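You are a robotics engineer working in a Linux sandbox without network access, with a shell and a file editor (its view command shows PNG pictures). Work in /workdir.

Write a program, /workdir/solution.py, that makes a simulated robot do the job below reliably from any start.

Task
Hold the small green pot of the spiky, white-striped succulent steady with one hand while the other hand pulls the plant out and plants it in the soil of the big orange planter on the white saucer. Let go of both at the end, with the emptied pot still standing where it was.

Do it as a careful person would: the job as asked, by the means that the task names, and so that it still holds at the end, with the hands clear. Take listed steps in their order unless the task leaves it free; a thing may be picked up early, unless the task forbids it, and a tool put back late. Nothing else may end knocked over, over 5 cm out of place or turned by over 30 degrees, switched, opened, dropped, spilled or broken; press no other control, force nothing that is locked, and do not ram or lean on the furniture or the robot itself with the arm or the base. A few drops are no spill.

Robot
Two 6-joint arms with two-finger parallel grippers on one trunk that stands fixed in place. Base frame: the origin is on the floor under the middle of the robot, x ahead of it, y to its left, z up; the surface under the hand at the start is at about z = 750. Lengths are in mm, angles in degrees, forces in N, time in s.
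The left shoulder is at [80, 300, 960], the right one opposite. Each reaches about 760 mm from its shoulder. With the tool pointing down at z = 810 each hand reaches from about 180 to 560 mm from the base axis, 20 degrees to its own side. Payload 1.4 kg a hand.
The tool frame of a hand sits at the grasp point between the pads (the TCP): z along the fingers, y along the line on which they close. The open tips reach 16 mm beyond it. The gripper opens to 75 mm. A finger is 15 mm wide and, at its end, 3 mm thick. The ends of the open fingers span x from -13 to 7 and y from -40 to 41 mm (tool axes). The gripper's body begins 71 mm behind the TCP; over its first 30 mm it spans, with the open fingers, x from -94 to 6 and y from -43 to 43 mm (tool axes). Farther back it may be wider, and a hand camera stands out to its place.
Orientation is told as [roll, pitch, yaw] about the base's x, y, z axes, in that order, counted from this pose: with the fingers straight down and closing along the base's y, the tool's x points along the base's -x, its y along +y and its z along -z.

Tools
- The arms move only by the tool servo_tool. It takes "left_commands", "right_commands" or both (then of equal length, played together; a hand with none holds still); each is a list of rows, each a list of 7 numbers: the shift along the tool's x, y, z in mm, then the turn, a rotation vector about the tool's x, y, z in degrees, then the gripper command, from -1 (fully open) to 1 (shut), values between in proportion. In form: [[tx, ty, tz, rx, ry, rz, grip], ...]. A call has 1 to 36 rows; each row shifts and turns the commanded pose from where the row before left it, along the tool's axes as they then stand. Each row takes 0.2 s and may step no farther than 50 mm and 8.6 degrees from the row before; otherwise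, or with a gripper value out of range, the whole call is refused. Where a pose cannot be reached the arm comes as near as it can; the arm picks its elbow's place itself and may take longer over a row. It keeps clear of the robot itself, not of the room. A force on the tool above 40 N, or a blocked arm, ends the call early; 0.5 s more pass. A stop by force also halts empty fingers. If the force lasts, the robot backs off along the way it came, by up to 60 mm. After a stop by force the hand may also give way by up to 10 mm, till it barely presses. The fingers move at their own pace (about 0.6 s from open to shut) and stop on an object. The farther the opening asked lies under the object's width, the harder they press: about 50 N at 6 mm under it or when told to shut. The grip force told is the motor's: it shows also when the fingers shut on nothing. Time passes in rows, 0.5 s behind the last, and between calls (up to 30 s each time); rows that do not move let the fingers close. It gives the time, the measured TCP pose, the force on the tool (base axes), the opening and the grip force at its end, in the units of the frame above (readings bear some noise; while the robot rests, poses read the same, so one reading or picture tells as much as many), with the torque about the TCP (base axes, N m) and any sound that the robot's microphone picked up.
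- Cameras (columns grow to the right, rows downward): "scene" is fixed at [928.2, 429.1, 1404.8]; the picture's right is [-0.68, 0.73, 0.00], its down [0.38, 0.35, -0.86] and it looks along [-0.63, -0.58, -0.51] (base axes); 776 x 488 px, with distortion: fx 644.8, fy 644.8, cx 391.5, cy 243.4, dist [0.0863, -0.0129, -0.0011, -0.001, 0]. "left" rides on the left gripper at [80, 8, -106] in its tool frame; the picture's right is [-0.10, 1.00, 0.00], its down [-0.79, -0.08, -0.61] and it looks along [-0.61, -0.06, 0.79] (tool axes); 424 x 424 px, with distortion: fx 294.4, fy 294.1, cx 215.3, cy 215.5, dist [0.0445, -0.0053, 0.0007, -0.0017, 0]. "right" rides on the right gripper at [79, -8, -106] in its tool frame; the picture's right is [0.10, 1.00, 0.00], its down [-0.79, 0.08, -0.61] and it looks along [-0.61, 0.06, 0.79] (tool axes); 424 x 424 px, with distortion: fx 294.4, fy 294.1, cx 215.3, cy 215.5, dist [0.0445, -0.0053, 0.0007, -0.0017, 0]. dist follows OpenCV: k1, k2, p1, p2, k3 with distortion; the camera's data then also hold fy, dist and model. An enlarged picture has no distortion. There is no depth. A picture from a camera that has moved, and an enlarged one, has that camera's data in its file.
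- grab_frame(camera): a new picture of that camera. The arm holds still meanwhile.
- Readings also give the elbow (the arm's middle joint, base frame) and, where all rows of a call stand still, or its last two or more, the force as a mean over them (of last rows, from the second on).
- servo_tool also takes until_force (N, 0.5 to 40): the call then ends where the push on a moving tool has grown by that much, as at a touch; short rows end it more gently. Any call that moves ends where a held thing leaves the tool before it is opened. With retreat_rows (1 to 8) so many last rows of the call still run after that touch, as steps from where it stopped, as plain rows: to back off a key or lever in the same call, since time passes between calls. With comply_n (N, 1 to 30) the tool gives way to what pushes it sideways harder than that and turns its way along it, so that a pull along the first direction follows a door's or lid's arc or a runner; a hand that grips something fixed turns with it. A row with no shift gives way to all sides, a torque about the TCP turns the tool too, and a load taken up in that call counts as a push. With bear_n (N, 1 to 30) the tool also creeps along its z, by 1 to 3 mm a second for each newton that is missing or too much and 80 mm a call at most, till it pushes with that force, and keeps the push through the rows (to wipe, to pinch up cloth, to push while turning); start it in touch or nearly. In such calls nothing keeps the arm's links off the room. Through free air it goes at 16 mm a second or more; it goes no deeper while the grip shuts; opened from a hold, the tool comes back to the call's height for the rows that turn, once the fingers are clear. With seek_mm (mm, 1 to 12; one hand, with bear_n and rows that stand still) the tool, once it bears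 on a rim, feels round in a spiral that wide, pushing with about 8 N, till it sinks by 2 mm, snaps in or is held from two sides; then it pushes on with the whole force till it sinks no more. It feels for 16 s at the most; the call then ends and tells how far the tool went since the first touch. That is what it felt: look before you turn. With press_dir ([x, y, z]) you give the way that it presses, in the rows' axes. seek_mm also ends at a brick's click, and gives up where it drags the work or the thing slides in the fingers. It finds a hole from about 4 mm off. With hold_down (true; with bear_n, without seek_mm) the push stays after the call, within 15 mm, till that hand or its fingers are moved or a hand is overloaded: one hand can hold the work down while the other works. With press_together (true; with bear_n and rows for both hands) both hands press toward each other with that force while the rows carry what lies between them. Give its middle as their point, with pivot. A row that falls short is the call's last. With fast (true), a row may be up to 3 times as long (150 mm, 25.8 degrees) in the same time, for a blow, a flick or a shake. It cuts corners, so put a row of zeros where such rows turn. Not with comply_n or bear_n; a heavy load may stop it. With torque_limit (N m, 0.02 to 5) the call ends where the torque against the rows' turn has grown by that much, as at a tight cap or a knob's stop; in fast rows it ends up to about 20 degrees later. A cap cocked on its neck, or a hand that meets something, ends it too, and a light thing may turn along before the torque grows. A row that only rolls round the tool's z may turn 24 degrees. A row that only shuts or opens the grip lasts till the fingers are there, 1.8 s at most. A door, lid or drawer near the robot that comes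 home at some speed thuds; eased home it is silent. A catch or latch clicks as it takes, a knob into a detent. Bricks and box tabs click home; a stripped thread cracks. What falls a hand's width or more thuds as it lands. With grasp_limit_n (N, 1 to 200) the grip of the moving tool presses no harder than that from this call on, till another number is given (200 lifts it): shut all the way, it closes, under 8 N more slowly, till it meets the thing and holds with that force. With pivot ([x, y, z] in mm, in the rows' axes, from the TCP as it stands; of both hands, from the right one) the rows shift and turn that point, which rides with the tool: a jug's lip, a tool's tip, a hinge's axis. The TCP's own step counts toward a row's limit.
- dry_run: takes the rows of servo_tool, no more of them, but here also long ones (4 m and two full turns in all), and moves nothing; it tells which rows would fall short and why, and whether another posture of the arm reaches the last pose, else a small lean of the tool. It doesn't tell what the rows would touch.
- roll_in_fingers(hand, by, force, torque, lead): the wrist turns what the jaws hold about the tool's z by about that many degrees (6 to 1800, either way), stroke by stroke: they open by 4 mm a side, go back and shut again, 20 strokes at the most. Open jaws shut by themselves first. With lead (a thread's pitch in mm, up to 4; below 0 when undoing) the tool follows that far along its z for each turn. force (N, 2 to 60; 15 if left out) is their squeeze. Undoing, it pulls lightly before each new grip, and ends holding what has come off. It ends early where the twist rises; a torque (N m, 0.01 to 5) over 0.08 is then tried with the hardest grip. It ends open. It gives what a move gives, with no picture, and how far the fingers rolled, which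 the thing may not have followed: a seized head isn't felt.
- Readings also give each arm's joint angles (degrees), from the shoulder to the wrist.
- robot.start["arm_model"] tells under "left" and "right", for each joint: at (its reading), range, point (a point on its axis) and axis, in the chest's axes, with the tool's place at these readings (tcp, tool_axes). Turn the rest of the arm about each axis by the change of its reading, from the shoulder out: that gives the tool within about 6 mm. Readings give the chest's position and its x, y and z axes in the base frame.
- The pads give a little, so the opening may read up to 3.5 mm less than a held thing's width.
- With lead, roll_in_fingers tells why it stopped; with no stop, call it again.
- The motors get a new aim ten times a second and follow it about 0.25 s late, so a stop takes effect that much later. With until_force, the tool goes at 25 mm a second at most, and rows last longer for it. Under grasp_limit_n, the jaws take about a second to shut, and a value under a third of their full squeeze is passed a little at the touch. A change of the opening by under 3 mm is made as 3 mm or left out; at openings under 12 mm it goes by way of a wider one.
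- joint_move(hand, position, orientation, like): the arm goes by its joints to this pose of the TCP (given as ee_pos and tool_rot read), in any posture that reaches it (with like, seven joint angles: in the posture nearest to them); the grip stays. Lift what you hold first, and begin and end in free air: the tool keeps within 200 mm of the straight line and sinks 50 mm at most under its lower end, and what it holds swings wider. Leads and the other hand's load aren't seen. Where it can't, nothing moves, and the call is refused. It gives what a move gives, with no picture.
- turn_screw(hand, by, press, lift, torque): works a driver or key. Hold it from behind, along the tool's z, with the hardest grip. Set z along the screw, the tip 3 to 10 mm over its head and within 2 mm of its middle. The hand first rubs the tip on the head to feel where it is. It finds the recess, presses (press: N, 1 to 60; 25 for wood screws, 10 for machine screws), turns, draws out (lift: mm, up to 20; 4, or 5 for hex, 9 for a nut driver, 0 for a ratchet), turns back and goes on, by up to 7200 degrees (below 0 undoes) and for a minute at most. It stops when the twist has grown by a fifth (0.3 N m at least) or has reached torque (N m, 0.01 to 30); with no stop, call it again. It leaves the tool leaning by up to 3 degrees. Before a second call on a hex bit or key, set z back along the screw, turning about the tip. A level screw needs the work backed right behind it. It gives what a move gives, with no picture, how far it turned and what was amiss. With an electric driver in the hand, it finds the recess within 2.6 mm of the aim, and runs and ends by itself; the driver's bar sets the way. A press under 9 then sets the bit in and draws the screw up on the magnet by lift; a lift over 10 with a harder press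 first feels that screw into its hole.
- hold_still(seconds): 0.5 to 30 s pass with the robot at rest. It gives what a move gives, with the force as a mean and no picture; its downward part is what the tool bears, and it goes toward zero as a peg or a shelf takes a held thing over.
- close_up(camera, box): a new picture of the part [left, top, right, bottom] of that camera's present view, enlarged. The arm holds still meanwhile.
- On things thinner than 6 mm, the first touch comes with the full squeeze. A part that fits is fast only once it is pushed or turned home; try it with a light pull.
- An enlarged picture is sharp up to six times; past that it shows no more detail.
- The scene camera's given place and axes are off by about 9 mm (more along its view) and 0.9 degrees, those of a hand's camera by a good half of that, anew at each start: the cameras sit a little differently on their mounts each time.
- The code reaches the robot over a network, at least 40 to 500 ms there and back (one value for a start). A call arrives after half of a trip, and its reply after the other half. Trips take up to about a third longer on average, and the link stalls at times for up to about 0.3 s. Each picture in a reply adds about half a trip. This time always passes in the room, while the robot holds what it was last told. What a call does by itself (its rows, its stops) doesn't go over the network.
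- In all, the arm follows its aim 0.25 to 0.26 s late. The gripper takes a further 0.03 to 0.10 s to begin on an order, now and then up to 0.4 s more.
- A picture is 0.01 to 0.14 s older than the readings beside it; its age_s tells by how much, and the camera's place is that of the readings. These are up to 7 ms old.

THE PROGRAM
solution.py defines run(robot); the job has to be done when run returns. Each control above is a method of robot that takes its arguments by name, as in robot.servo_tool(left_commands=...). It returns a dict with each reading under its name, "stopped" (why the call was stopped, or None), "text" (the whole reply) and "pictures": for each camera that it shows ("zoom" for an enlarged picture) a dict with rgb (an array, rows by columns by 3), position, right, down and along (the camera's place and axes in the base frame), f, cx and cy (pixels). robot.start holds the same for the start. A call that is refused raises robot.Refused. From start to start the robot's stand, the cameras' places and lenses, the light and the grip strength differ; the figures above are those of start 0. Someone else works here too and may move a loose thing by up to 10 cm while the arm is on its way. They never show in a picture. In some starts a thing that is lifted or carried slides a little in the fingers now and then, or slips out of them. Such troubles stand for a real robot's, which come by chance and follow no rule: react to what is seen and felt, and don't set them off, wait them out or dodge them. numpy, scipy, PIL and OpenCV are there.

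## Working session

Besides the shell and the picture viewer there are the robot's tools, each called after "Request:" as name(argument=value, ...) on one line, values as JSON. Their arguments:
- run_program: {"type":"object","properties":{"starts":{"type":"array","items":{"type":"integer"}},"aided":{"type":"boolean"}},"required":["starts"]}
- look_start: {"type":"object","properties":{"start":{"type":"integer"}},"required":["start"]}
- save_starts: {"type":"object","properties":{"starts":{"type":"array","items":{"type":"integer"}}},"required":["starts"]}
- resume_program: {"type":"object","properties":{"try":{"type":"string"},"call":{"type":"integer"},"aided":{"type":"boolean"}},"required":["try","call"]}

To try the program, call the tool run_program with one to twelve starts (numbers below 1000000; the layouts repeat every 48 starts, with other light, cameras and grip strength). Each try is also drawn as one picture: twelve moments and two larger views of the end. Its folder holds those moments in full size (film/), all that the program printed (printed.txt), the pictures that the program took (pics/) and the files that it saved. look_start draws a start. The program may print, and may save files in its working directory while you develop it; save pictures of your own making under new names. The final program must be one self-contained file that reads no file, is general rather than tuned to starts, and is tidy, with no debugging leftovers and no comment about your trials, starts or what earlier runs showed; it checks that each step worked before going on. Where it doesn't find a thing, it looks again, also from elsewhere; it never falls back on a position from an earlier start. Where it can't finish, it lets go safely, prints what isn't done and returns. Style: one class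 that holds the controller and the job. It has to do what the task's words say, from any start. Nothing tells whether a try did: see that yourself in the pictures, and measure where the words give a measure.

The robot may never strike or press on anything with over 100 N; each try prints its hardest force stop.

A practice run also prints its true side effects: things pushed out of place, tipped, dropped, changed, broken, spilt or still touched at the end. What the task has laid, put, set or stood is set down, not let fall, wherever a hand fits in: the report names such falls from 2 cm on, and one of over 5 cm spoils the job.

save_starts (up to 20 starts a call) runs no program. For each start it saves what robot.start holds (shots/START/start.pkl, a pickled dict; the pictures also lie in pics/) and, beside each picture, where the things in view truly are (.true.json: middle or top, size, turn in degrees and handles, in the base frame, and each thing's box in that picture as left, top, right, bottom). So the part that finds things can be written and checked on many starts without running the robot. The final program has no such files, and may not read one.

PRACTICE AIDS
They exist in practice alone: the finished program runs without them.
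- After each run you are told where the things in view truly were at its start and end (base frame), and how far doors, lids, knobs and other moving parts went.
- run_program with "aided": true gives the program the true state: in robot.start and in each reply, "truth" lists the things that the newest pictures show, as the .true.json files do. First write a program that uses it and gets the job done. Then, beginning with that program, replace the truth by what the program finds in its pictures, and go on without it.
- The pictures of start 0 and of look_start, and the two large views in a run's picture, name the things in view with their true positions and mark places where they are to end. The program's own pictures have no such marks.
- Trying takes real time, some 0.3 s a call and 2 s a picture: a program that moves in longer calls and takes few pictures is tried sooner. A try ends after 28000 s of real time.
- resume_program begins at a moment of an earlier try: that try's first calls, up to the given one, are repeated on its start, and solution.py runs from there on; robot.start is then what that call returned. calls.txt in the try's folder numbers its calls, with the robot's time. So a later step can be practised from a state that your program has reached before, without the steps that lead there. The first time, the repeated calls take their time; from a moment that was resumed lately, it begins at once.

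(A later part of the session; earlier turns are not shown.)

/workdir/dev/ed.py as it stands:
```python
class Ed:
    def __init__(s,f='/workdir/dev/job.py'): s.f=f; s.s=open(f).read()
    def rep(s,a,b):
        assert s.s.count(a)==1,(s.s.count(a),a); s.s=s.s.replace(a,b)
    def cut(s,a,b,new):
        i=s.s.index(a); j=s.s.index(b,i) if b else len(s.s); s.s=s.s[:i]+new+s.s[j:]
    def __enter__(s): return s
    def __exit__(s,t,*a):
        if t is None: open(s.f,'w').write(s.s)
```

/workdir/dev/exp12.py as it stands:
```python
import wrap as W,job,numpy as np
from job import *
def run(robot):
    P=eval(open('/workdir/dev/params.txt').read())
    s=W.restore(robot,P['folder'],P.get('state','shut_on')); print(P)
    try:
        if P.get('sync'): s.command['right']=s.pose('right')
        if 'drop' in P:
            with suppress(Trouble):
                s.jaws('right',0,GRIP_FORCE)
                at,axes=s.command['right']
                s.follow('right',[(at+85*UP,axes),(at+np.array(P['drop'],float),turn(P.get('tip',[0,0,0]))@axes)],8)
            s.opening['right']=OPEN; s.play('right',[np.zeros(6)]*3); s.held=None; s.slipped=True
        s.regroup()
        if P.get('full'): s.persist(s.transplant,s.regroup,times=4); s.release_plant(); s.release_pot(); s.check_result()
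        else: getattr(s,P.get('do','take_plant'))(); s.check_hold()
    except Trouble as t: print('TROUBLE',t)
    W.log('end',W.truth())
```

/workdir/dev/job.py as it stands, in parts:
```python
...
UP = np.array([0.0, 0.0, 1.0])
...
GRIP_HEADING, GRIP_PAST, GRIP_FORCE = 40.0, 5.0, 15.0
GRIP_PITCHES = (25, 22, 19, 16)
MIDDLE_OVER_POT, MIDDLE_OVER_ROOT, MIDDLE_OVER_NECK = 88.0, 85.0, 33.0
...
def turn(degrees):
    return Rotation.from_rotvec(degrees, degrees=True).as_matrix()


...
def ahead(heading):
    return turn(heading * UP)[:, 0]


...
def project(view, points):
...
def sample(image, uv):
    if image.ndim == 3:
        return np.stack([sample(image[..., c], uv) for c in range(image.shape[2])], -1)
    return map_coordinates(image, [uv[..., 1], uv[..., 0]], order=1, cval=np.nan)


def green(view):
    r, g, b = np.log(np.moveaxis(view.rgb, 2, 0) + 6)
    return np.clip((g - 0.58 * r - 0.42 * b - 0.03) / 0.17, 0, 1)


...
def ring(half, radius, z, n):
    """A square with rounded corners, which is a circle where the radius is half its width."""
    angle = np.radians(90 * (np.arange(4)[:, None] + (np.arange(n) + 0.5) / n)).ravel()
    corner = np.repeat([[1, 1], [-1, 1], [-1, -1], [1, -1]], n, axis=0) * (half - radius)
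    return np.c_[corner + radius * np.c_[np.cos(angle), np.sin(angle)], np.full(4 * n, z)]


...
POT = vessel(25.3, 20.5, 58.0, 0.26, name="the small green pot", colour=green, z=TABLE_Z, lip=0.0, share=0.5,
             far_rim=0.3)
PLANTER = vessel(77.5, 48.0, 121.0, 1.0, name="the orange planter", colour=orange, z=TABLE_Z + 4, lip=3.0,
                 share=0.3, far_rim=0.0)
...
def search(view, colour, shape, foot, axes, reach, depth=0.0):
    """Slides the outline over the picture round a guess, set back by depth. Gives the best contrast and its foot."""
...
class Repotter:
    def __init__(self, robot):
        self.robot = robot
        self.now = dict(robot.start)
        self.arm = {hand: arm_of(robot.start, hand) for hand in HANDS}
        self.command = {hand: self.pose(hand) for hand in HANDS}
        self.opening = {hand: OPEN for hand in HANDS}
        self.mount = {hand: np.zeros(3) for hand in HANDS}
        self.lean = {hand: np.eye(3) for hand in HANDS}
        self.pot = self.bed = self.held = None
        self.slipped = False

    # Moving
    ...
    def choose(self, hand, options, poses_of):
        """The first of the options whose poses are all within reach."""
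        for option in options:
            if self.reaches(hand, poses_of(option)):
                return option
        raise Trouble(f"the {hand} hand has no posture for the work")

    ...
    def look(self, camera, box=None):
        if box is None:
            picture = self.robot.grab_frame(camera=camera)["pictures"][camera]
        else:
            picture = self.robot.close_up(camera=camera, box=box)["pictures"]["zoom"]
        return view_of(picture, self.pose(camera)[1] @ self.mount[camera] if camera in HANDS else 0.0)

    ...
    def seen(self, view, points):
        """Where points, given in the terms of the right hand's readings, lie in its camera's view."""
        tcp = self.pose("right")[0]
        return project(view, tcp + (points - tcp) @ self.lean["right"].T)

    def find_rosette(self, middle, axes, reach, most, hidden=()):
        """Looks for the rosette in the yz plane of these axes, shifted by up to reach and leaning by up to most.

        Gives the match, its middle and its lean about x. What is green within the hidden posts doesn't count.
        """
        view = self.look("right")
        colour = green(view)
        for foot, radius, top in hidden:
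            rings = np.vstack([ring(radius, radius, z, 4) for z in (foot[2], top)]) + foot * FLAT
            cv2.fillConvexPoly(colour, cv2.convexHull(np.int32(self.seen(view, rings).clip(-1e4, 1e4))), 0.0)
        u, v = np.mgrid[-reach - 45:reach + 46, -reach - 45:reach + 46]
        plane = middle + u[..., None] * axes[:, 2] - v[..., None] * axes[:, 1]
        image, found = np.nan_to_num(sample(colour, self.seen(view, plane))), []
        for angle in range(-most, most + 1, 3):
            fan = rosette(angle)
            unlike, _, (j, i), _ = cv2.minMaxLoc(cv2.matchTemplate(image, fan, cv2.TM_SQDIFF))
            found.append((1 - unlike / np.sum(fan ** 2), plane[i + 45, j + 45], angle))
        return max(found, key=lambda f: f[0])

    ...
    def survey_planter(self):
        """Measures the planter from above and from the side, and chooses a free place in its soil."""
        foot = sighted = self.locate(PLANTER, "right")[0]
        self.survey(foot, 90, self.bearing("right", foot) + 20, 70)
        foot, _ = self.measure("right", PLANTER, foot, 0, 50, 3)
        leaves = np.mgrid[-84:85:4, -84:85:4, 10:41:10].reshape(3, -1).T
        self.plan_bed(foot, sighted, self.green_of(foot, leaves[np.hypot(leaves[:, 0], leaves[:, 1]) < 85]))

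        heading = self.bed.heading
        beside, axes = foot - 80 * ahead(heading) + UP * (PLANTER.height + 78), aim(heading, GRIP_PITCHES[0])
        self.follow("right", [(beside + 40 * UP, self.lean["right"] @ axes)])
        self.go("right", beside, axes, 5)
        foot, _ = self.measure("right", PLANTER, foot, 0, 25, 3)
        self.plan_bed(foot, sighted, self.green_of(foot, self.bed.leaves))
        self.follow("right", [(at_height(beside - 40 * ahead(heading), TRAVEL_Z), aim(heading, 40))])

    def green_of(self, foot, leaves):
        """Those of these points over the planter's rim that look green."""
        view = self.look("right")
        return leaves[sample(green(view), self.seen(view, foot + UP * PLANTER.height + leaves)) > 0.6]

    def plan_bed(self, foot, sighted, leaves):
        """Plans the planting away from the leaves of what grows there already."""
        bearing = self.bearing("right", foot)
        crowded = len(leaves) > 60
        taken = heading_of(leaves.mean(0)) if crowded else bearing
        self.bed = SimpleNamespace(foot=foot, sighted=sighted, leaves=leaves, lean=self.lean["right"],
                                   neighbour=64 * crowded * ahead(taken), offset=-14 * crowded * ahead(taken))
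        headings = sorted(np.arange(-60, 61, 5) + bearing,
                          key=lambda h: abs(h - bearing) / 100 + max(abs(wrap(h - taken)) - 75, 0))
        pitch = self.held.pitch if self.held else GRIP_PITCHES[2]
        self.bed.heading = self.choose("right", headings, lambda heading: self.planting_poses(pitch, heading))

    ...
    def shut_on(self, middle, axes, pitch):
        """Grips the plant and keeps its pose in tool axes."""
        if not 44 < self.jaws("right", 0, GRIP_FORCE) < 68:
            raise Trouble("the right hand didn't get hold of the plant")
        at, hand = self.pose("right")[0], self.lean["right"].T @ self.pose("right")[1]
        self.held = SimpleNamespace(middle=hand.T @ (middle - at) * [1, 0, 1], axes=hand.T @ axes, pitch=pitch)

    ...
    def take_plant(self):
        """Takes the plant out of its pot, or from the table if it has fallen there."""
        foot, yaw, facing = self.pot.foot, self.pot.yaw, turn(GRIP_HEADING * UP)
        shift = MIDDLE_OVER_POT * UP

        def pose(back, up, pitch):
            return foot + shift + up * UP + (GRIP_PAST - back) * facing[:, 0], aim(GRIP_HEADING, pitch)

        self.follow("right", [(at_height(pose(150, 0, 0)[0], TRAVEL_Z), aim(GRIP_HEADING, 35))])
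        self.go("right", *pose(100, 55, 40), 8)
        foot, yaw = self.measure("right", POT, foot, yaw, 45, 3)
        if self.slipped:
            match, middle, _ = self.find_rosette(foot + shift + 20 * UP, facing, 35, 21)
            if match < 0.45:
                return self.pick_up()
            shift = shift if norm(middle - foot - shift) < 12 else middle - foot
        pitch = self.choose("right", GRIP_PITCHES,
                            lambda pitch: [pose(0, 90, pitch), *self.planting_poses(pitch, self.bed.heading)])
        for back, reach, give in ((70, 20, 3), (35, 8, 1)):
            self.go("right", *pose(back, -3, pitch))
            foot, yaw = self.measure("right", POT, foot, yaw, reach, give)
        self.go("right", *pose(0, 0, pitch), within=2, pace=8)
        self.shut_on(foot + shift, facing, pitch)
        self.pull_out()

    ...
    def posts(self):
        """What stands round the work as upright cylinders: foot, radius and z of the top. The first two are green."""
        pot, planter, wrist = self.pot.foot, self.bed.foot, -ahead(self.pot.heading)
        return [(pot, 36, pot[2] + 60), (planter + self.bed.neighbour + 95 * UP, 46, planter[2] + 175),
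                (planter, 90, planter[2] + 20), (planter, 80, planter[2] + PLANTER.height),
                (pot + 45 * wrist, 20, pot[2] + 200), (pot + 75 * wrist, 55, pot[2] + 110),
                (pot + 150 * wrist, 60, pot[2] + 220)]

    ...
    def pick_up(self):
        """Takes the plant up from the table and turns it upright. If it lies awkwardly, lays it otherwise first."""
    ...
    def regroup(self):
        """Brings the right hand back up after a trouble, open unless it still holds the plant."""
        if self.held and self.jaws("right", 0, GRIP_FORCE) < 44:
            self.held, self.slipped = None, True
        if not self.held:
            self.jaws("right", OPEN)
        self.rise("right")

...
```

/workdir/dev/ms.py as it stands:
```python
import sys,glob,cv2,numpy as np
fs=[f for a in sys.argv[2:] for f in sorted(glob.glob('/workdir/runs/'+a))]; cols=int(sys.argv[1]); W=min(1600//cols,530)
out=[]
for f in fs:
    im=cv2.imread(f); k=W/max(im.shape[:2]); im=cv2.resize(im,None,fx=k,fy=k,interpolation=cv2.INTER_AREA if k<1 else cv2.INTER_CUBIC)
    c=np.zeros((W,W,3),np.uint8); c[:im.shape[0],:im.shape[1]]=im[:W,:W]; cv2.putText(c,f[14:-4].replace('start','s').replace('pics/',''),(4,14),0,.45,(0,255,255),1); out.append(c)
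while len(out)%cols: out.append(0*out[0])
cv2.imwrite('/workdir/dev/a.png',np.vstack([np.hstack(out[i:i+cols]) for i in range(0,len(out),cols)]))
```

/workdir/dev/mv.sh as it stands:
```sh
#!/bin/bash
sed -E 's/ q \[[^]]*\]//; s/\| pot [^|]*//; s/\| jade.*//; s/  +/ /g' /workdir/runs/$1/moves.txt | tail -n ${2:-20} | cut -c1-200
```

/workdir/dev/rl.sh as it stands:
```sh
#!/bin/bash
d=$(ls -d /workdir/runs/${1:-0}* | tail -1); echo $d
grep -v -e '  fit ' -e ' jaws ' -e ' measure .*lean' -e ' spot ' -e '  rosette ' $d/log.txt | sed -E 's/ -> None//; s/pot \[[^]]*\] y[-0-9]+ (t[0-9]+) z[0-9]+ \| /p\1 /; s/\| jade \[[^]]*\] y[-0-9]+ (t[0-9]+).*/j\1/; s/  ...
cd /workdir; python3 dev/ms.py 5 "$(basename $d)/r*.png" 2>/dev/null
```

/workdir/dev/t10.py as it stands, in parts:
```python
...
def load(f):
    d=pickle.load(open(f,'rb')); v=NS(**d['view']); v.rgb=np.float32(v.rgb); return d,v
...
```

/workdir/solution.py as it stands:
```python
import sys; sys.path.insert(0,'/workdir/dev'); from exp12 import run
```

View /workdir/dev/a.png

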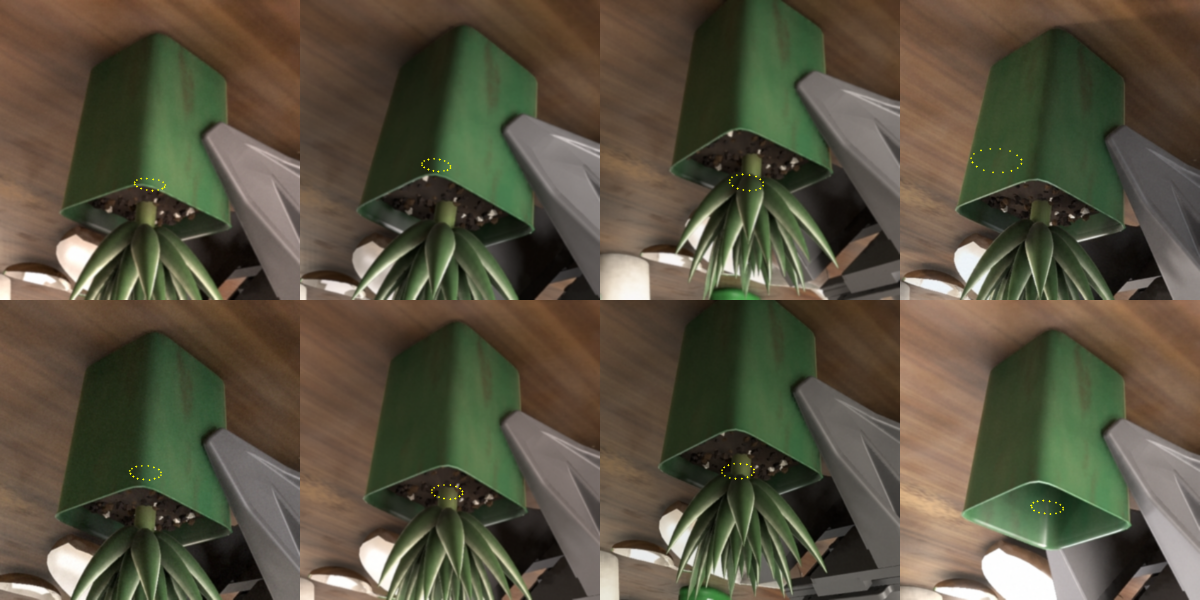

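```bash
cd /workdir; cat > dev/t_mouth.py <<'E'
import sys,glob,pickle,re,numpy as np; sys.path.insert(0,'/workdir/dev')
from job import *
for d in sorted(glob.glob('/workdir/runs/03[0157]_*')):
    L=open(d+'/log.txt').read().splitlines()
    i=next((i for i,l in enumerate(L) if 'measure right pot' in l),None)
    if i is None: continue
    Ds=[pickle.load(open(f"{d}/f{int(re.search(r'fit (.?.?.?) pot',L[i-k]).group(1)):02d}.pkl",'rb')) for k in (1,2,3,4)]
    D=max(Ds,key=lambda D:D['out'][0]); v=SimpleNamespace(**D['view']); v.rgb=np.float32(v.rgb)
    _,foot,axes=D['out']
    out=[]
    for back,half in ((12,10),(10,12),(15,9),(0,18)):
        pts=foot+axes[:,2]*58-back*ahead(GRIP_HEADING)+ring(half,half,0,9)
        out.append(np.nanmean(sample(green(v),project(v,pts))))
    print(d[-11:],np.round(out,2),end=' | ')
E
python3 dev/t_mouth.py
```

```text
030_start17 [0.12 0.12 0.14 0.49] | 030_start18 [0.14 0.15 0.14 0.58] | 030_start19 [0.14 0.13 0.15 0.49] | 030_start20 [0.14 0.11 0.15 0.49] | 030_start21 [0.14 0.12 0.15 0.49] | 030_start22 [0.14 0.11 0.16 0.58] | 030_start23 [0.12 0.1  0.14 0.5 ] | 030_start24 [0.14 0.13 0.15 0.57] | 030_start25 [0.14 0.15 0.16 0.52] | 030_start26 [0.13 0.1  0.14 0.58] | 030_start27 [0.13 0.13 0.13 0.49] | 030_start28 [0.13 0.11 0.15 0.51] | 031_start10 [0.14 0.14 0.15 0.53] | 031_start19 [0.14 0.11 0.15 0.53] | 031_start20 [0.13 0.11 0.14 0.49] | 031_start28 [0.13 0.11 0.14 0.54] | 035_start28 [1. 1. 1. 1.] | 037_start28 [0.13 0.11 0.14 0.51] | 
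```

```bash
cd /workdir; python3 - <<'E'
import sys; sys.path.insert(0,'dev')
from ed import Ed
with Ed() as e:
    e.rep("        self.slipped = False\n","")
    e.rep("self.held, self.slipped = None, True","self.held = None")
    e.cut("        if self.slipped:\n","        pitch = self.choose(\"right\", GRIP_PITCHES,","""        if np.mean(self.looks_green(foot - 10 * facing[:, 0] + ring(12, 12, POT.height, 9))) > 0.6:
            return self.pick_up()
""")
    e.rep("""        shift = MIDDLE_OVER_POT * UP

        def pose(back, up, pitch):
            return foot + shift + up * UP + (GRIP_PAST""","""
        def pose(back, up, pitch):
            return foot + (MIDDLE_OVER_POT + up) * UP + (GRIP_PAST""")
    e.rep("self.shut_on(foot + shift, facing, pitch)","self.shut_on(foot + MIDDLE_OVER_POT * UP, facing, pitch)")
    e.rep('"""Takes the plant out of its pot, or from the table if it has fallen there."""','"""Takes the plant out of its pot, or from the table if the pot\'s mouth shows no soil."""')
    e.cut("    def green_of(self","    def plan_bed","")
    e.rep("""    def find_rosette(""","""    def looks_green(self, points):
        view = self.look("right")
        return sample(green(view), self.seen(view, points)) > 0.6

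    def find_rosette(""")
    e.rep("""        leaves = np.mgrid[-84:85:4, -84:85:4, 10:41:10].reshape(3, -1).T
        self.plan_bed(foot, sighted, self.green_of(foot, leaves[np.hypot(leaves[:, 0], leaves[:, 1]) < 85]))
""","""        leaves = np.mgrid[-84:85:4, -84:85:4, 10:41:10].reshape(3, -1).T + PLANTER.height * UP
        leaves = leaves[self.looks_green(foot + leaves) & (np.hypot(leaves[:, 0], leaves[:, 1]) < 85)]
        self.plan_bed(foot, sighted, leaves)
""")
    e.rep("self.plan_bed(foot, sighted, self.green_of(foot, self.bed.leaves))","self.plan_bed(foot, sighted, leaves[self.looks_green(foot + leaves)])")
E
sed -i "s/if P.get('sync'): s.command\['right'\]=s.pose('right')/if P.get('sync'): s.command['right']=s.pose('right'); s.command['left']=s.pose('left')/" dev/exp12.py
cat > dev/params.txt <<'E'
dict(folder='031_start10',sync=True,full=True)
E
```

```text
(no output)
```

Request:
resume_program(try="020_start10", call=58, aided=true)

```text
start 10: the program ran to its end; ended at 226 s after 66 calls; force stops 0; side effects: none; picture: runs/038_start10/film.png
truly, at the start (base frame, mm): zebra haworthia nursery pot middle [510.0, 100.0, 779.0], turned -90.0 degrees; zebra haworthia middle [510.0, 98.0, 806.0], turned -90.0 degrees; terracotta-coloured planter middle [515.0, -149.0, 815.0], turned -90.0 degrees; jade crassula middle [472.0, -101.0, 841.0], turned -90.0 degrees; white saucer middle [510.0, -150.0, 761.0], turned -90.0 degrees; metal scoop middle [695.0, 300.0, 771.0], turned 82.0 degrees; spoon middle [772.0, 300.0, 759.0], turned -84.0 degrees; green echeveria middle [805.0, -181.0, 801.0], turned -89.0 degrees; green echeveria nursery pot middle [809.0, -179.0, 779.0], turned -89.0 degrees; watering jug middle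 [735.0, 585.0, 822.0], turned 110.0 degrees
truly, at the end (base frame, mm): zebra haworthia nursery pot middle [512.0, 94.0, 779.0], turned -91.0 degrees; zebra haworthia middle [542.0, -146.0, 854.0], turned 69.0 degrees; jade crassula middle [479.0, -100.0, 841.0], turned -93.0 degrees; terracotta-coloured planter middle [521.0, -150.0, 815.0], turned -92.0 degrees; white saucer middle [510.0, -150.0, 761.0], turned -90.0 degrees; metal scoop middle [695.0, 300.0, 771.0], turned 82.0 degrees; spoon middle [772.0, 300.0, 759.0], turned -84.0 degrees; green echeveria middle [805.0, -181.0, 801.0], turned -89.0 degrees; green echeveria nursery pot middle [809.0, -179.0, 779.0], turned -89.0 degrees; watering jug middle [735.0, 585.0, 822.0], turned 110.0 degrees; potting mix tub middle [775.0, 85.0, 785.0], turned -90.0 degrees; plant mister trigger middle [865.0, 361.0, 930.0], turned to -0.0 degrees (shut 0.0, open 20.0)
truly, parts that move: plant mister trigger turns from 0 (shut) to 20 (open) degrees: -0 at the start, -0 to -0 on the way, -0 at the end
{'folder': '031_start10', 'sync': True, 'full': True}
TROUBLE the plant isn't seen standing in the planter
```

```bash
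cd /workdir; bash dev/rl.sh
```

```text
/workdir/runs/038_start10
[92 #56] regroup 74.80 plant [389 27 769] y-173 t86 z734
[104 #64] see_fallen -> (0.85 [366.5 18.7 779. ] 174) plant [389 27 769] y-173 t86 z734
[109 #67] see_fallen -> (0.85 [363.5 16.7 779. ] 174) plant [389 27 769] y-173 t86 z734
[109 #67] find_fallen -> ([363.5 16.7 779. ] 174) plant [389 27 769] y-173 t86 z734
[118 #71] see_fallen -> (0.85 [364.4 15.6 779. ] 183) plant [389 27 769] y-173 t86 z734
[130 #81] see_fallen -> (0.82 [364.3 16.6 779. ] 177) plant [389 27 769] y-173 t86 z734
[139 #87] shut_on 59.80 37 [4.2 -0. -7.4] R[-0.8 -0.4 0.4] plant [390 29 769] y-175 t86 z734
[150 #89] pick_up 59.30 37 [4.2 -0. -7.4] R[-0.8 -0.4 0.4] plant [446 27 1023] y69 t9 z965
[150 #90] check_hold 59.30 37 [1.8 -0. -9.2] R[-0.8 -0.4 0.4] plant [446 27 1023] y69 t9 z965
[150 #92] check_planter 59.30 37 [1.8 -0. -9.2] R[-0.8 -0.4 0.4] plant [446 27 1023] y69 t9 z965
[205 #108] plant 53.10 37 [1.8 -0. -9.2] R[-0.8 -0.4 0.4] plant [533 -144 849] y72 t17 z786
[214 #113] release_plant 75.00 plant [542 -146 854] y69 t16 z791
[222 #116] release_pot 75.00 plant [542 -146 854] y69 t16 z791
[224 #119] check_result RAISED Trouble("the plant isn't seen standing in the planter") plant [542 -146 854] y69 t16 z791
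[224 #119] end plant [542 -146 854] y69 t16 z791
```

View /workdir/dev/a.png

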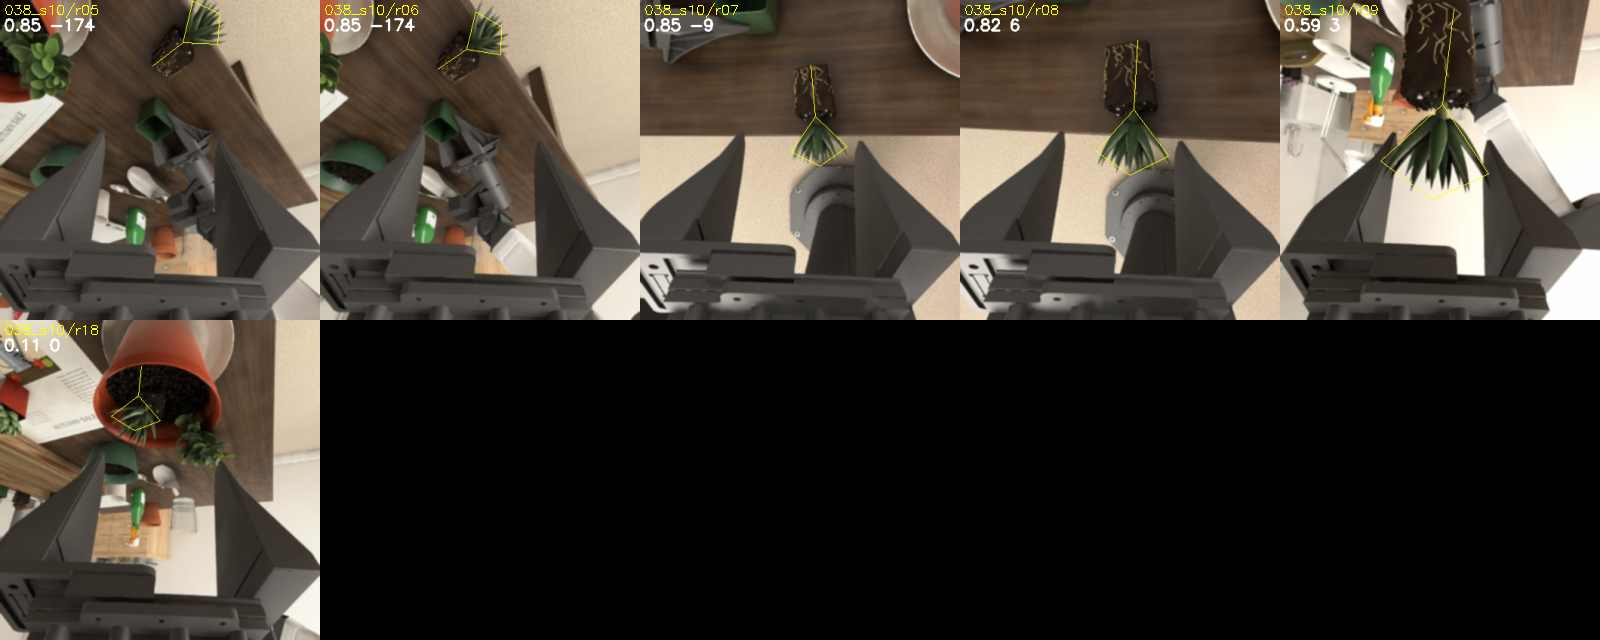

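View /workdir/runs/038_start10/film.png

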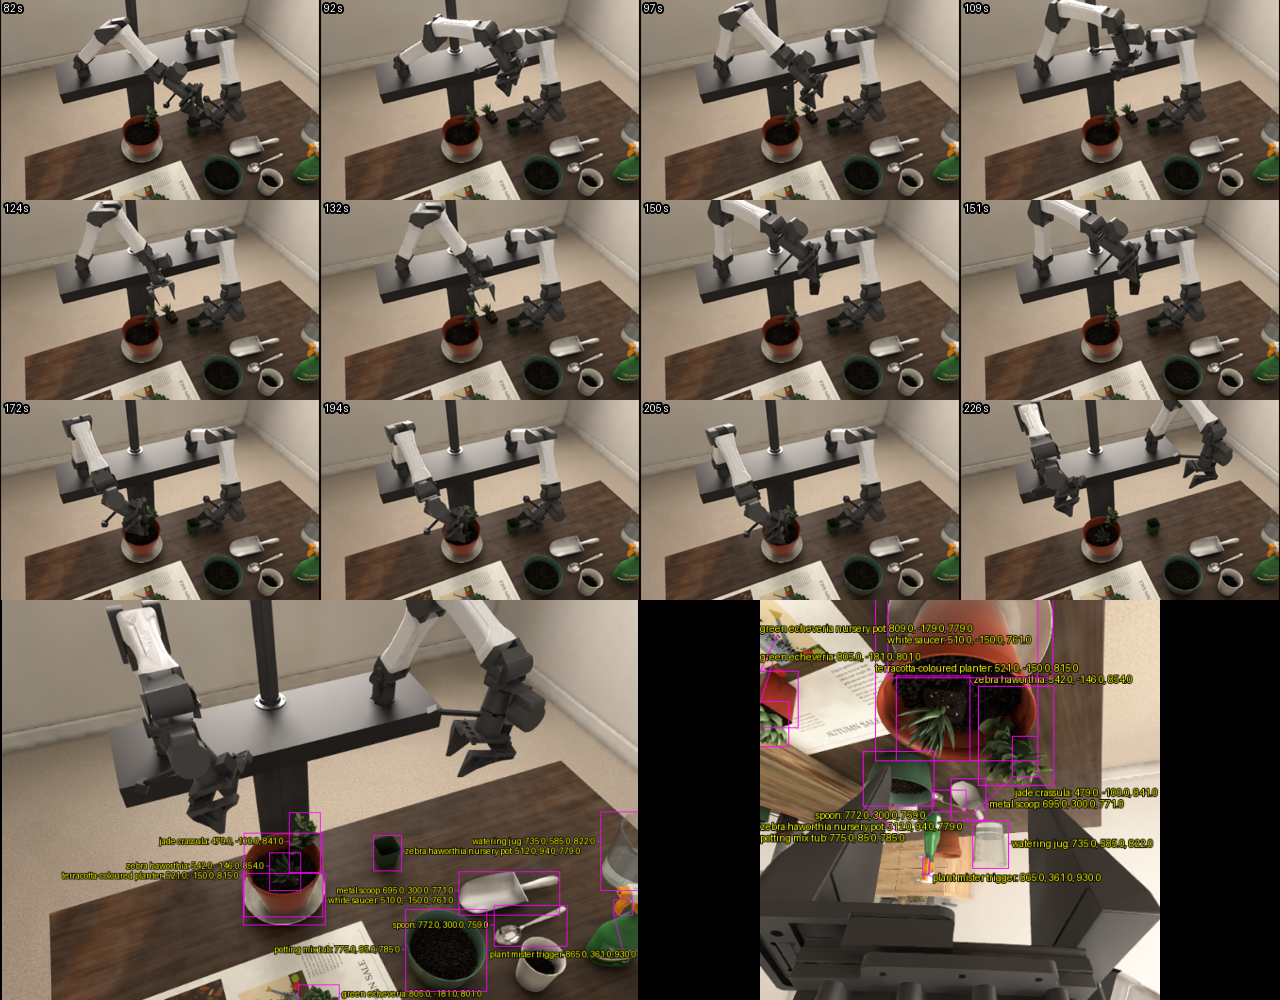

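```bash
cd /workdir; bash dev/mv.sh 038_start10 40; grep -E 'rosette|measure' runs/038_start10/log.txt | tail -8
```

```text
[118 #70] r 1 p [363.1 15.8 886.1] c-p [0.1 1.1 6.4] rot [ 0. -0.9 0.5] F [ 0.7 2. -2.8] w 74.8 | plant [389, 27, 769] y-173 t86 z734 
[121 #72] r 6 p [363.7 17.3 834.8] c-p [-0.1 -1.2 -5.8] rot [-0.5 0.4 0.1] F [-0.4 0.7 3.5] w 74.8 | plant [389, 27, 769] y-173 t86 z734 
[122 #73] r 1 p [363.2 14.8 829.1] c-p [ 0.9 0.7 -4.5] rot [-0.3 0.3 0.1] F [-2.1 -2.6 0.3] w 74.8 | plant [389, 27, 769] y-173 t86 z734 
[123 #74] r 1 p [363.2 14.8 828.3] c-p [ 0.6 0.8 -3.7] rot [-0.3 0.2 0.2] F [-1.4 -1.1 1.5] w 74.8 | plant [389, 27, 769] y-173 t86 z734 
[124 #75] r 1 p [363.1 14.9 828.4] c-p [ 0.4 0.9 -3.3] rot [-0.3 0.1 0.2] F [-1.3 -2.2 0.5] w 74.8 | plant [389, 27, 769] y-173 t86 z734 
[125 #76] r 1 p [363.2 14.9 828.4] c-p [ 0.1 0.9 -2.9] rot [-0.3 0.1 0.3] F [-1.8 -2.4 1. ] w 74.8 | plant [389, 27, 769] y-173 t86 z734 
[126 #77] r 1 p [361.8 15.7 828.1] c-p [ 1.2 0.2 -2.1] rot [-0.3 0. 0.1] F [-1.6 -4.1 0.9] w 74.8 | plant [389, 27, 769] y-173 t86 z734 
[128 #78] r 1 p [362.7 14.7 828.4] c-p [ 0.9 0.5 -1.7] rot [-0.1 -0. 0.2] F [-1. -2.8 0.5] w 74.8 | plant [389, 27, 769] y-173 t86 z734 
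[129 #79] r 1 p [363. 14.9 828.6] c-p [ 0.4 0.3 -1.5] rot [-0.2 -0.1 0.2] F [-0.7 0.2 -0.2] w 74.8 | plant [389, 27, 769] y-173 t86 z734 
[130 #80] r 1 p [362.8 15.1 828.6] c-p [ 0.4 0.1 -1.2] rot [-0.2 -0.1 0.1] F [-0.4 -0.3 0.4] w 74.8 | plant [389, 27, 769] y-173 t86 z734 
[132 #82] r 2 p [362.7 16.6 816.8] c-p [ 1.5 0. -2.8] rot [-0.3 -0.1 0. ] F [ 0. -0.6 3. ] w 74.8 | plant [389, 27, 769] y-173 t86 z734 
[133 #83] r 1 p [364.4 17.3 816.9] c-p [ 0.4 -1.2 -5. ] rot [-0.7 0. 0.1] F [-0.7 0.3 1.5] w 74.8 | plant [389, 27, 769] y-173 t86 z734 
[134 #84] r 1 p [364. 15.3 812.1] c-p [ 1. 0.6 -2.4] rot [-0.4 -0.2 0.1] F [-2.8 -2.6 1.5] w 74.8 | plant [389, 27, 769] y-173 t86 z734 
[135 #85] r 1 p [363.9 15.4 812.3] c-p [ 0.7 0.9 -1.2] rot [-0.4 -0.4 0.1] F [-2.1 -0.8 0. ] w 74.8 | plant [389, 27, 769] y-173 t86 z734 
[137 #86] r 8 p [364. 18.2 768.8] c-p [ 0.6 -1.9 -4.7] rot [-0.8 -0. 0. ] F [-0.1 -0.1 3. ] w 74.8 | plant [389, 28, 769] y-174 t86 z734 
[139 #87] r 1 p [364.6 17.4 768.3] c-p [-0. -1.1 -4.2] rot [-0.6 0.2 0.2] F [-0.3 -0.8 1.7] w 59.8 | plant [390, 29, 769] y-175 t86 z734 
[143 #88] r 16 p [360.8 11.1 877.3] c-p [3.8 5.2 8.8] rot [ 1.2 -0.9 0. ] F [-0.5 -0.1 -3.6] w 59.8 | plant [386, 23, 876] y-158 t84 z838 
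[150 #89] r 29 p [ 440.4 18.9 1048.1] c-p [2.1 0.8 6.9] rot [ 1.1 -1.3 0.3] F [-0.5 0.3 -1.2] w 59.3 | plant [446, 27, 1023] y69 t9 z965 
[158 #93] r 17 p [ 529.6 -152.2 1055. ] c-p [ 3.2 0.7 -0. ] rot [ 0.4 -0.4 0.2] F [2.4 1. 1.3] w 59.1 | plant [532, -145, 1027] y70 t2 z972 
[161 #94] r 9 p [ 529.7 -152.1 970. ] c-p [3.1 0.6 4.7] rot [ 0.4 -1.2 0.3] F [4.7 0.7 1. ] w 58.0 | plant [528, -145, 943] y70 t5 z886 
[162 #95] r 1 p [ 530.1 -152.6 970.1] c-p [3.6 1.1 8.2] rot [ 0.8 -1.6 0.3] F [ 1.9 0.1 -0.7] w 58.0 | plant [528, -145, 943] y70 t5 z886 
[163 #96] r 1 p [ 530.2 -152.1 971.1] c-p [ 4.1 1. 10.7] rot [ 0.9 -2. 0.2] F [-0.4 -0.1 -2.1] w 58.0 | plant [528, -145, 944] y70 t5 z887 
[165 #97] r 6 p [ 530. -152. 927.4] c-p [ 2.8 0.5 -4.7] rot [ 0.2 -0.2 -0. ] F [ 2.3 -0.1 2.4] w 58.0 | plant [528, -145, 901] y70 t4 z845 
[166 #98] r 1 p [ 530.8 -152.3 924.8] c-p [ 2.7 0.7 -5.6] rot [ 0.3 -0.1 0.1] F [ 0.7 -1.1 1.8] w 58.0 | plant [529, -144, 898] y70 t4 z842 
[172 #100] r 21 p [ 531.1 -151.9 909.7] c-p [ 2.4 0.3 -2.5] rot [0. 0.2 0.6] F [-6.6 1.7 -0.1] w 58.0 | plant [529, -144, 883] y70 t5 z827 
[178 #102] r 21 p [ 534.1 -151.6 900.5] c-p [-0.3 -0.9 -5.3] rot [0.2 0.9 0.4] F [-8. 0. 0.2] w 57.5 | plant [531, -144, 875] y71 t6 z818 
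[184 #104] r 21 p [ 535.7 -151.7 889.6] c-p [-1.9 -0.8 -6.4] rot [-0.3 1.3 0.1] F [-4.3 0.8 0.5] w 57.5 | plant [532, -143, 865] y71 t6 z807 
[189 #105] r 21 p [ 537.8 -150.5 879.9] c-p [-4.2 -1.6 -8.7] rot [-0.4 1.3 0.3] F [-6.9 0.8 1. ] w 57.5 | plant [534, -141, 855] y71 t6 z797 
[194 #106] r 22 p [ 539.2 -150.3 869.8] c-p [ -6.9 -2.1 -10.6] rot [-0.4 2.2 0.3] F [-5.4 0.8 2.8] w 56.8 | plant [534, -141, 847] y71 t8 z788 
[200 #107] r 21 p [ 543.6 -154. 864.5] c-p [-10.2 2. -9.9] rot [0.1 2.9 0.8] F [-2.8 0.6 0.7] w 54.5 | plant [535, -143, 846] y71 t15 z783 
[205 #108] r 21 p [ 546.1 -153.9 861.9] c-p [-8.3 1.5 -7.3] rot [0.3 2.4 0.5] F [-5.3 0.2 1.5] w 53.1 | plant [533, -144, 849] y72 t17 z786 
[207 #109] r 3 p [ 548.3 -154.2 863.7] c-p [-2.2 0.3 -1.8] rot [-0.1 0.5 -0.1] F [ 0.4 -0.8 1.3] w 53.1 | plant [535, -144, 851] y73 t17 z787 
[208 #110] r 1 p [ 546.4 -153.6 862.8] c-p [-0.3 -0.3 -0.9] rot [-0.2 0.1 -0.3] F [ 0.6 -0.1 0.9] w 75.0 | plant [542, -145, 853] y69 t15 z791 
[210 #111] r 6 p [ 544.7 -154. 876.6] c-p [ 1.7 0.4 11.2] rot [ 0.2 -1.2 0.1] F [-0.9 0.9 -4.4] w 75.0 | plant [542, -146, 854] y69 t16 z791 
[211 #112] r 1 p [ 545.4 -154.1 885.9] c-p [ 1. 0.4 10.3] rot [ 0.2 -1.1 0. ] F [-0.2 0.9 -1.7] w 75.0 | plant [542, -146, 854] y69 t16 z791 
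[214 #113] r 13 p [ 501.4 -230.3 1045.1] c-p [-2.3 0.1 9.9] rot [ 0.1 -1.1 0.5] F [-0.7 0.4 -2.1] w 75.0 | plant [542, -146, 854] y69 t16 z791 
[216 #114] l 1 p [517.8 114.8 786. ] c-p [ 0.1 0.2 -0. ] rot [-0. -0. -0.] F [0.6 1.4 0.7] w 46.0 | plant [542, -146, 854] y69 t16 z791 
[217 #115] l 1 p [517.8 114.8 786. ] c-p [ 0.1 0.2 -0. ] rot [-0. -0. -0.] F [-0.5 0.4 -0.1] w 75.0 | plant [542, -146, 854] y69 t16 z791 
[222 #116] l 22 p [431.6 297.8 926.6] c-p [-1.6 2.2 3.4] rot [-0. -0.2 -0.2] F [ 8. -0.1 2. ] w 75.0 | plant [542, -146, 854] y69 t16 z791 
[224 #117] r 4 p [ 463.4 -242.3 1002.4] c-p [-2.2 0.5 -2.4] rot [-0.4 0.5 0.4] F [-7.6 0.2 -4. ] w 75.0 | plant [542, -146, 854] y69 t16 z791 
[118 #71]     rosette 7 0.85 [-0.  1. -1.] -9
[130 #81]     rosette 8 0.82 [-0. -1. -0.] 6
[150 #90]     rosette 9 0.59 [-0. -3.  3.] 3
[166 #99] measure right planter -> ([ 515.9 -149.5  750.7] 2.15) lean R[3.  3.9 0. ] 
[172 #101] measure right planter -> ([ 516.2 -150.2  750.6] 3.19) lean R[2.8 4.1 0. ] 
[178 #103] measure right planter -> ([ 515.7 -149.1  750.3] -0.25) lean R[2.8 4.2 0. ] 
[224 #118] measure right planter -> ([ 522.9 -150.8  748.8] -2.58) lean R[3.1 3.1 0. ] 
[224 #119]     rosette 18 0.11 [  0. -12.   9.] 0
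```

```bash
cd /workdir; cat > dev/t_res.py <<'E'
import sys,glob,pickle,re,numpy as np; sys.path.insert(0,'/workdir/dev')
from job import *
for d in sorted(glob.glob('/workdir/runs/03[18]_*')):
    f=sorted(glob.glob(d+'/r*.pkl'))[-1]
    D=pickle.load(open(f,'rb')); v=SimpleNamespace(**D['view']); v.rgb=np.float32(v.rgb)
    middle,axes=D['args'][:2]; tcp=np.array(D['now']['right_ee_pos'])
    out=[]
    for r,dz in ((12,0),(18,0),(18,-10),(24,-10)):
        pts=middle+np.mgrid[-r:r+1:3,-r:r+1:3,dz:dz+1].reshape(3,-1).T
        g=sample(green(v),project(v,tcp+(pts-tcp)@D['lean'].T))
        out.append(np.mean(g>0.6))
    print(d[-11:],np.round(out,2))
E
python3 dev/t_res.py; python3 dev/ms.py 5 '031_start10/r50.png' '031_start19/r49.png' '031_start20/r50.png' '031_start28/r49.png' '038*/r18.png'
```

```text
031_start10 [0.95 0.85 0.75 0.6 ]
031_start19 [0.89 0.8  0.5  0.43]
031_start20 [0.68 0.66 0.49 0.41]
031_start28 [0.81 0.69 0.49 0.44]
038_start10 [0.64 0.51 0.28 0.27]
```

View /workdir/dev/a.png

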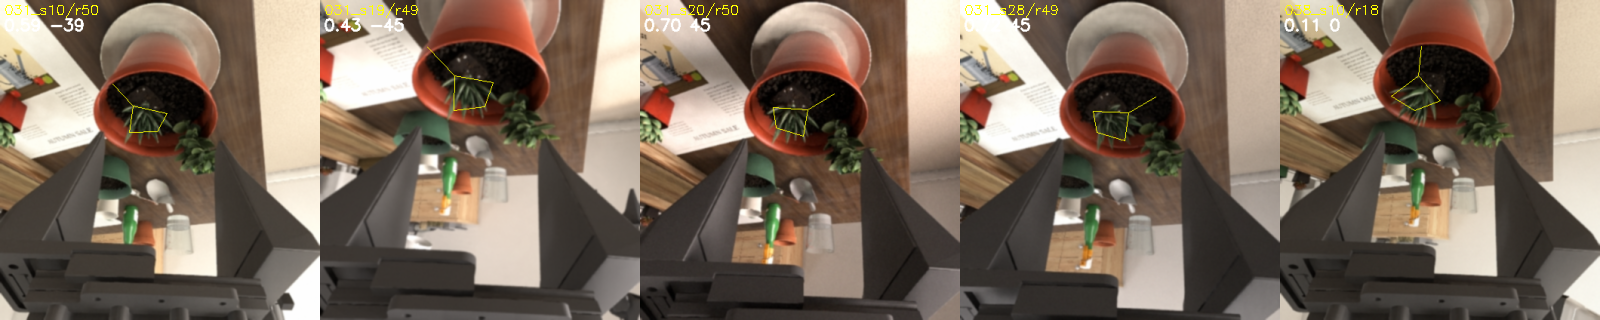

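```bash
cd /workdir; python3 - <<'E'
import sys; sys.path.insert(0,'dev')
from ed import Ed
with Ed() as e:
    e.rep("""        if self.find_rosette(middle, turn(bed.heading * UP), 20, 0, self.posts()[1:2])[0] < 0.25:
""","""        if np.mean(self.looks_green(middle + patch(18, 3, [0]))) < 0.2:
""")
    e.rep("""def vessel(""","""def patch(radius, step, heights):
    \"\"\"Points that fill a level disc at each of these heights.\"\"\"
    across = range(-radius, radius + 1, step)
    return np.array([(x, y, z) for x in across for y in across for z in heights if np.hypot(x, y) <= radius])


def vessel(""")
    e.rep("""        leaves = np.mgrid[-84:85:4, -84:85:4, 10:41:10].reshape(3, -1).T + PLANTER.height * UP
        leaves = leaves[self.looks_green(foot + leaves) & (np.hypot(leaves[:, 0], leaves[:, 1]) < 85)]
""","""        leaves = patch(84, 4, PLANTER.height + np.array([10, 20, 30, 40]))
        leaves = leaves[self.looks_green(foot + leaves)]
""")
    e.rep("ring(12, 12, POT.height, 9)","patch(12, 2, [POT.height])")
    e.rep("""    patch = cv2.getRectSubPix""","""    part = cv2.getRectSubPix""")
    e.rep("cv2.matchTemplate(patch, stencil","cv2.matchTemplate(part, stencil")
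E
sed -i 's/for back,half in ((12,10),(10,12),(15,9),(0,18)):/for back,half in ((10,12),):/; s/ring(half,half,0,9)/patch(12,2,[0])/; s/np.nanmean(sample(green(v),project(v,pts)))/np.mean(sample(green(v),project(v,pts))>0.6)/' dev/t_mouth.py; python3 dev/t_mouth.py
echo "import sys; sys.path.insert(0,'/workdir/dev'); from wrap import run" > solution.py
```

```text
030_start17 [0.34] | 030_start18 [0.31] | 030_start19 [0.35] | 030_start20 [0.28] | 030_start21 [0.25] | 030_start22 [0.36] | 030_start23 [0.33] | 030_start24 [0.33] | 030_start25 [0.29] | 030_start26 [0.32] | 030_start27 [0.27] | 030_start28 [0.29] | 031_start10 [0.29] | 031_start19 [0.36] | 031_start20 [0.28] | 031_start28 [0.31] | 035_start28 [1.] | 037_start28 [0.31] | 
```

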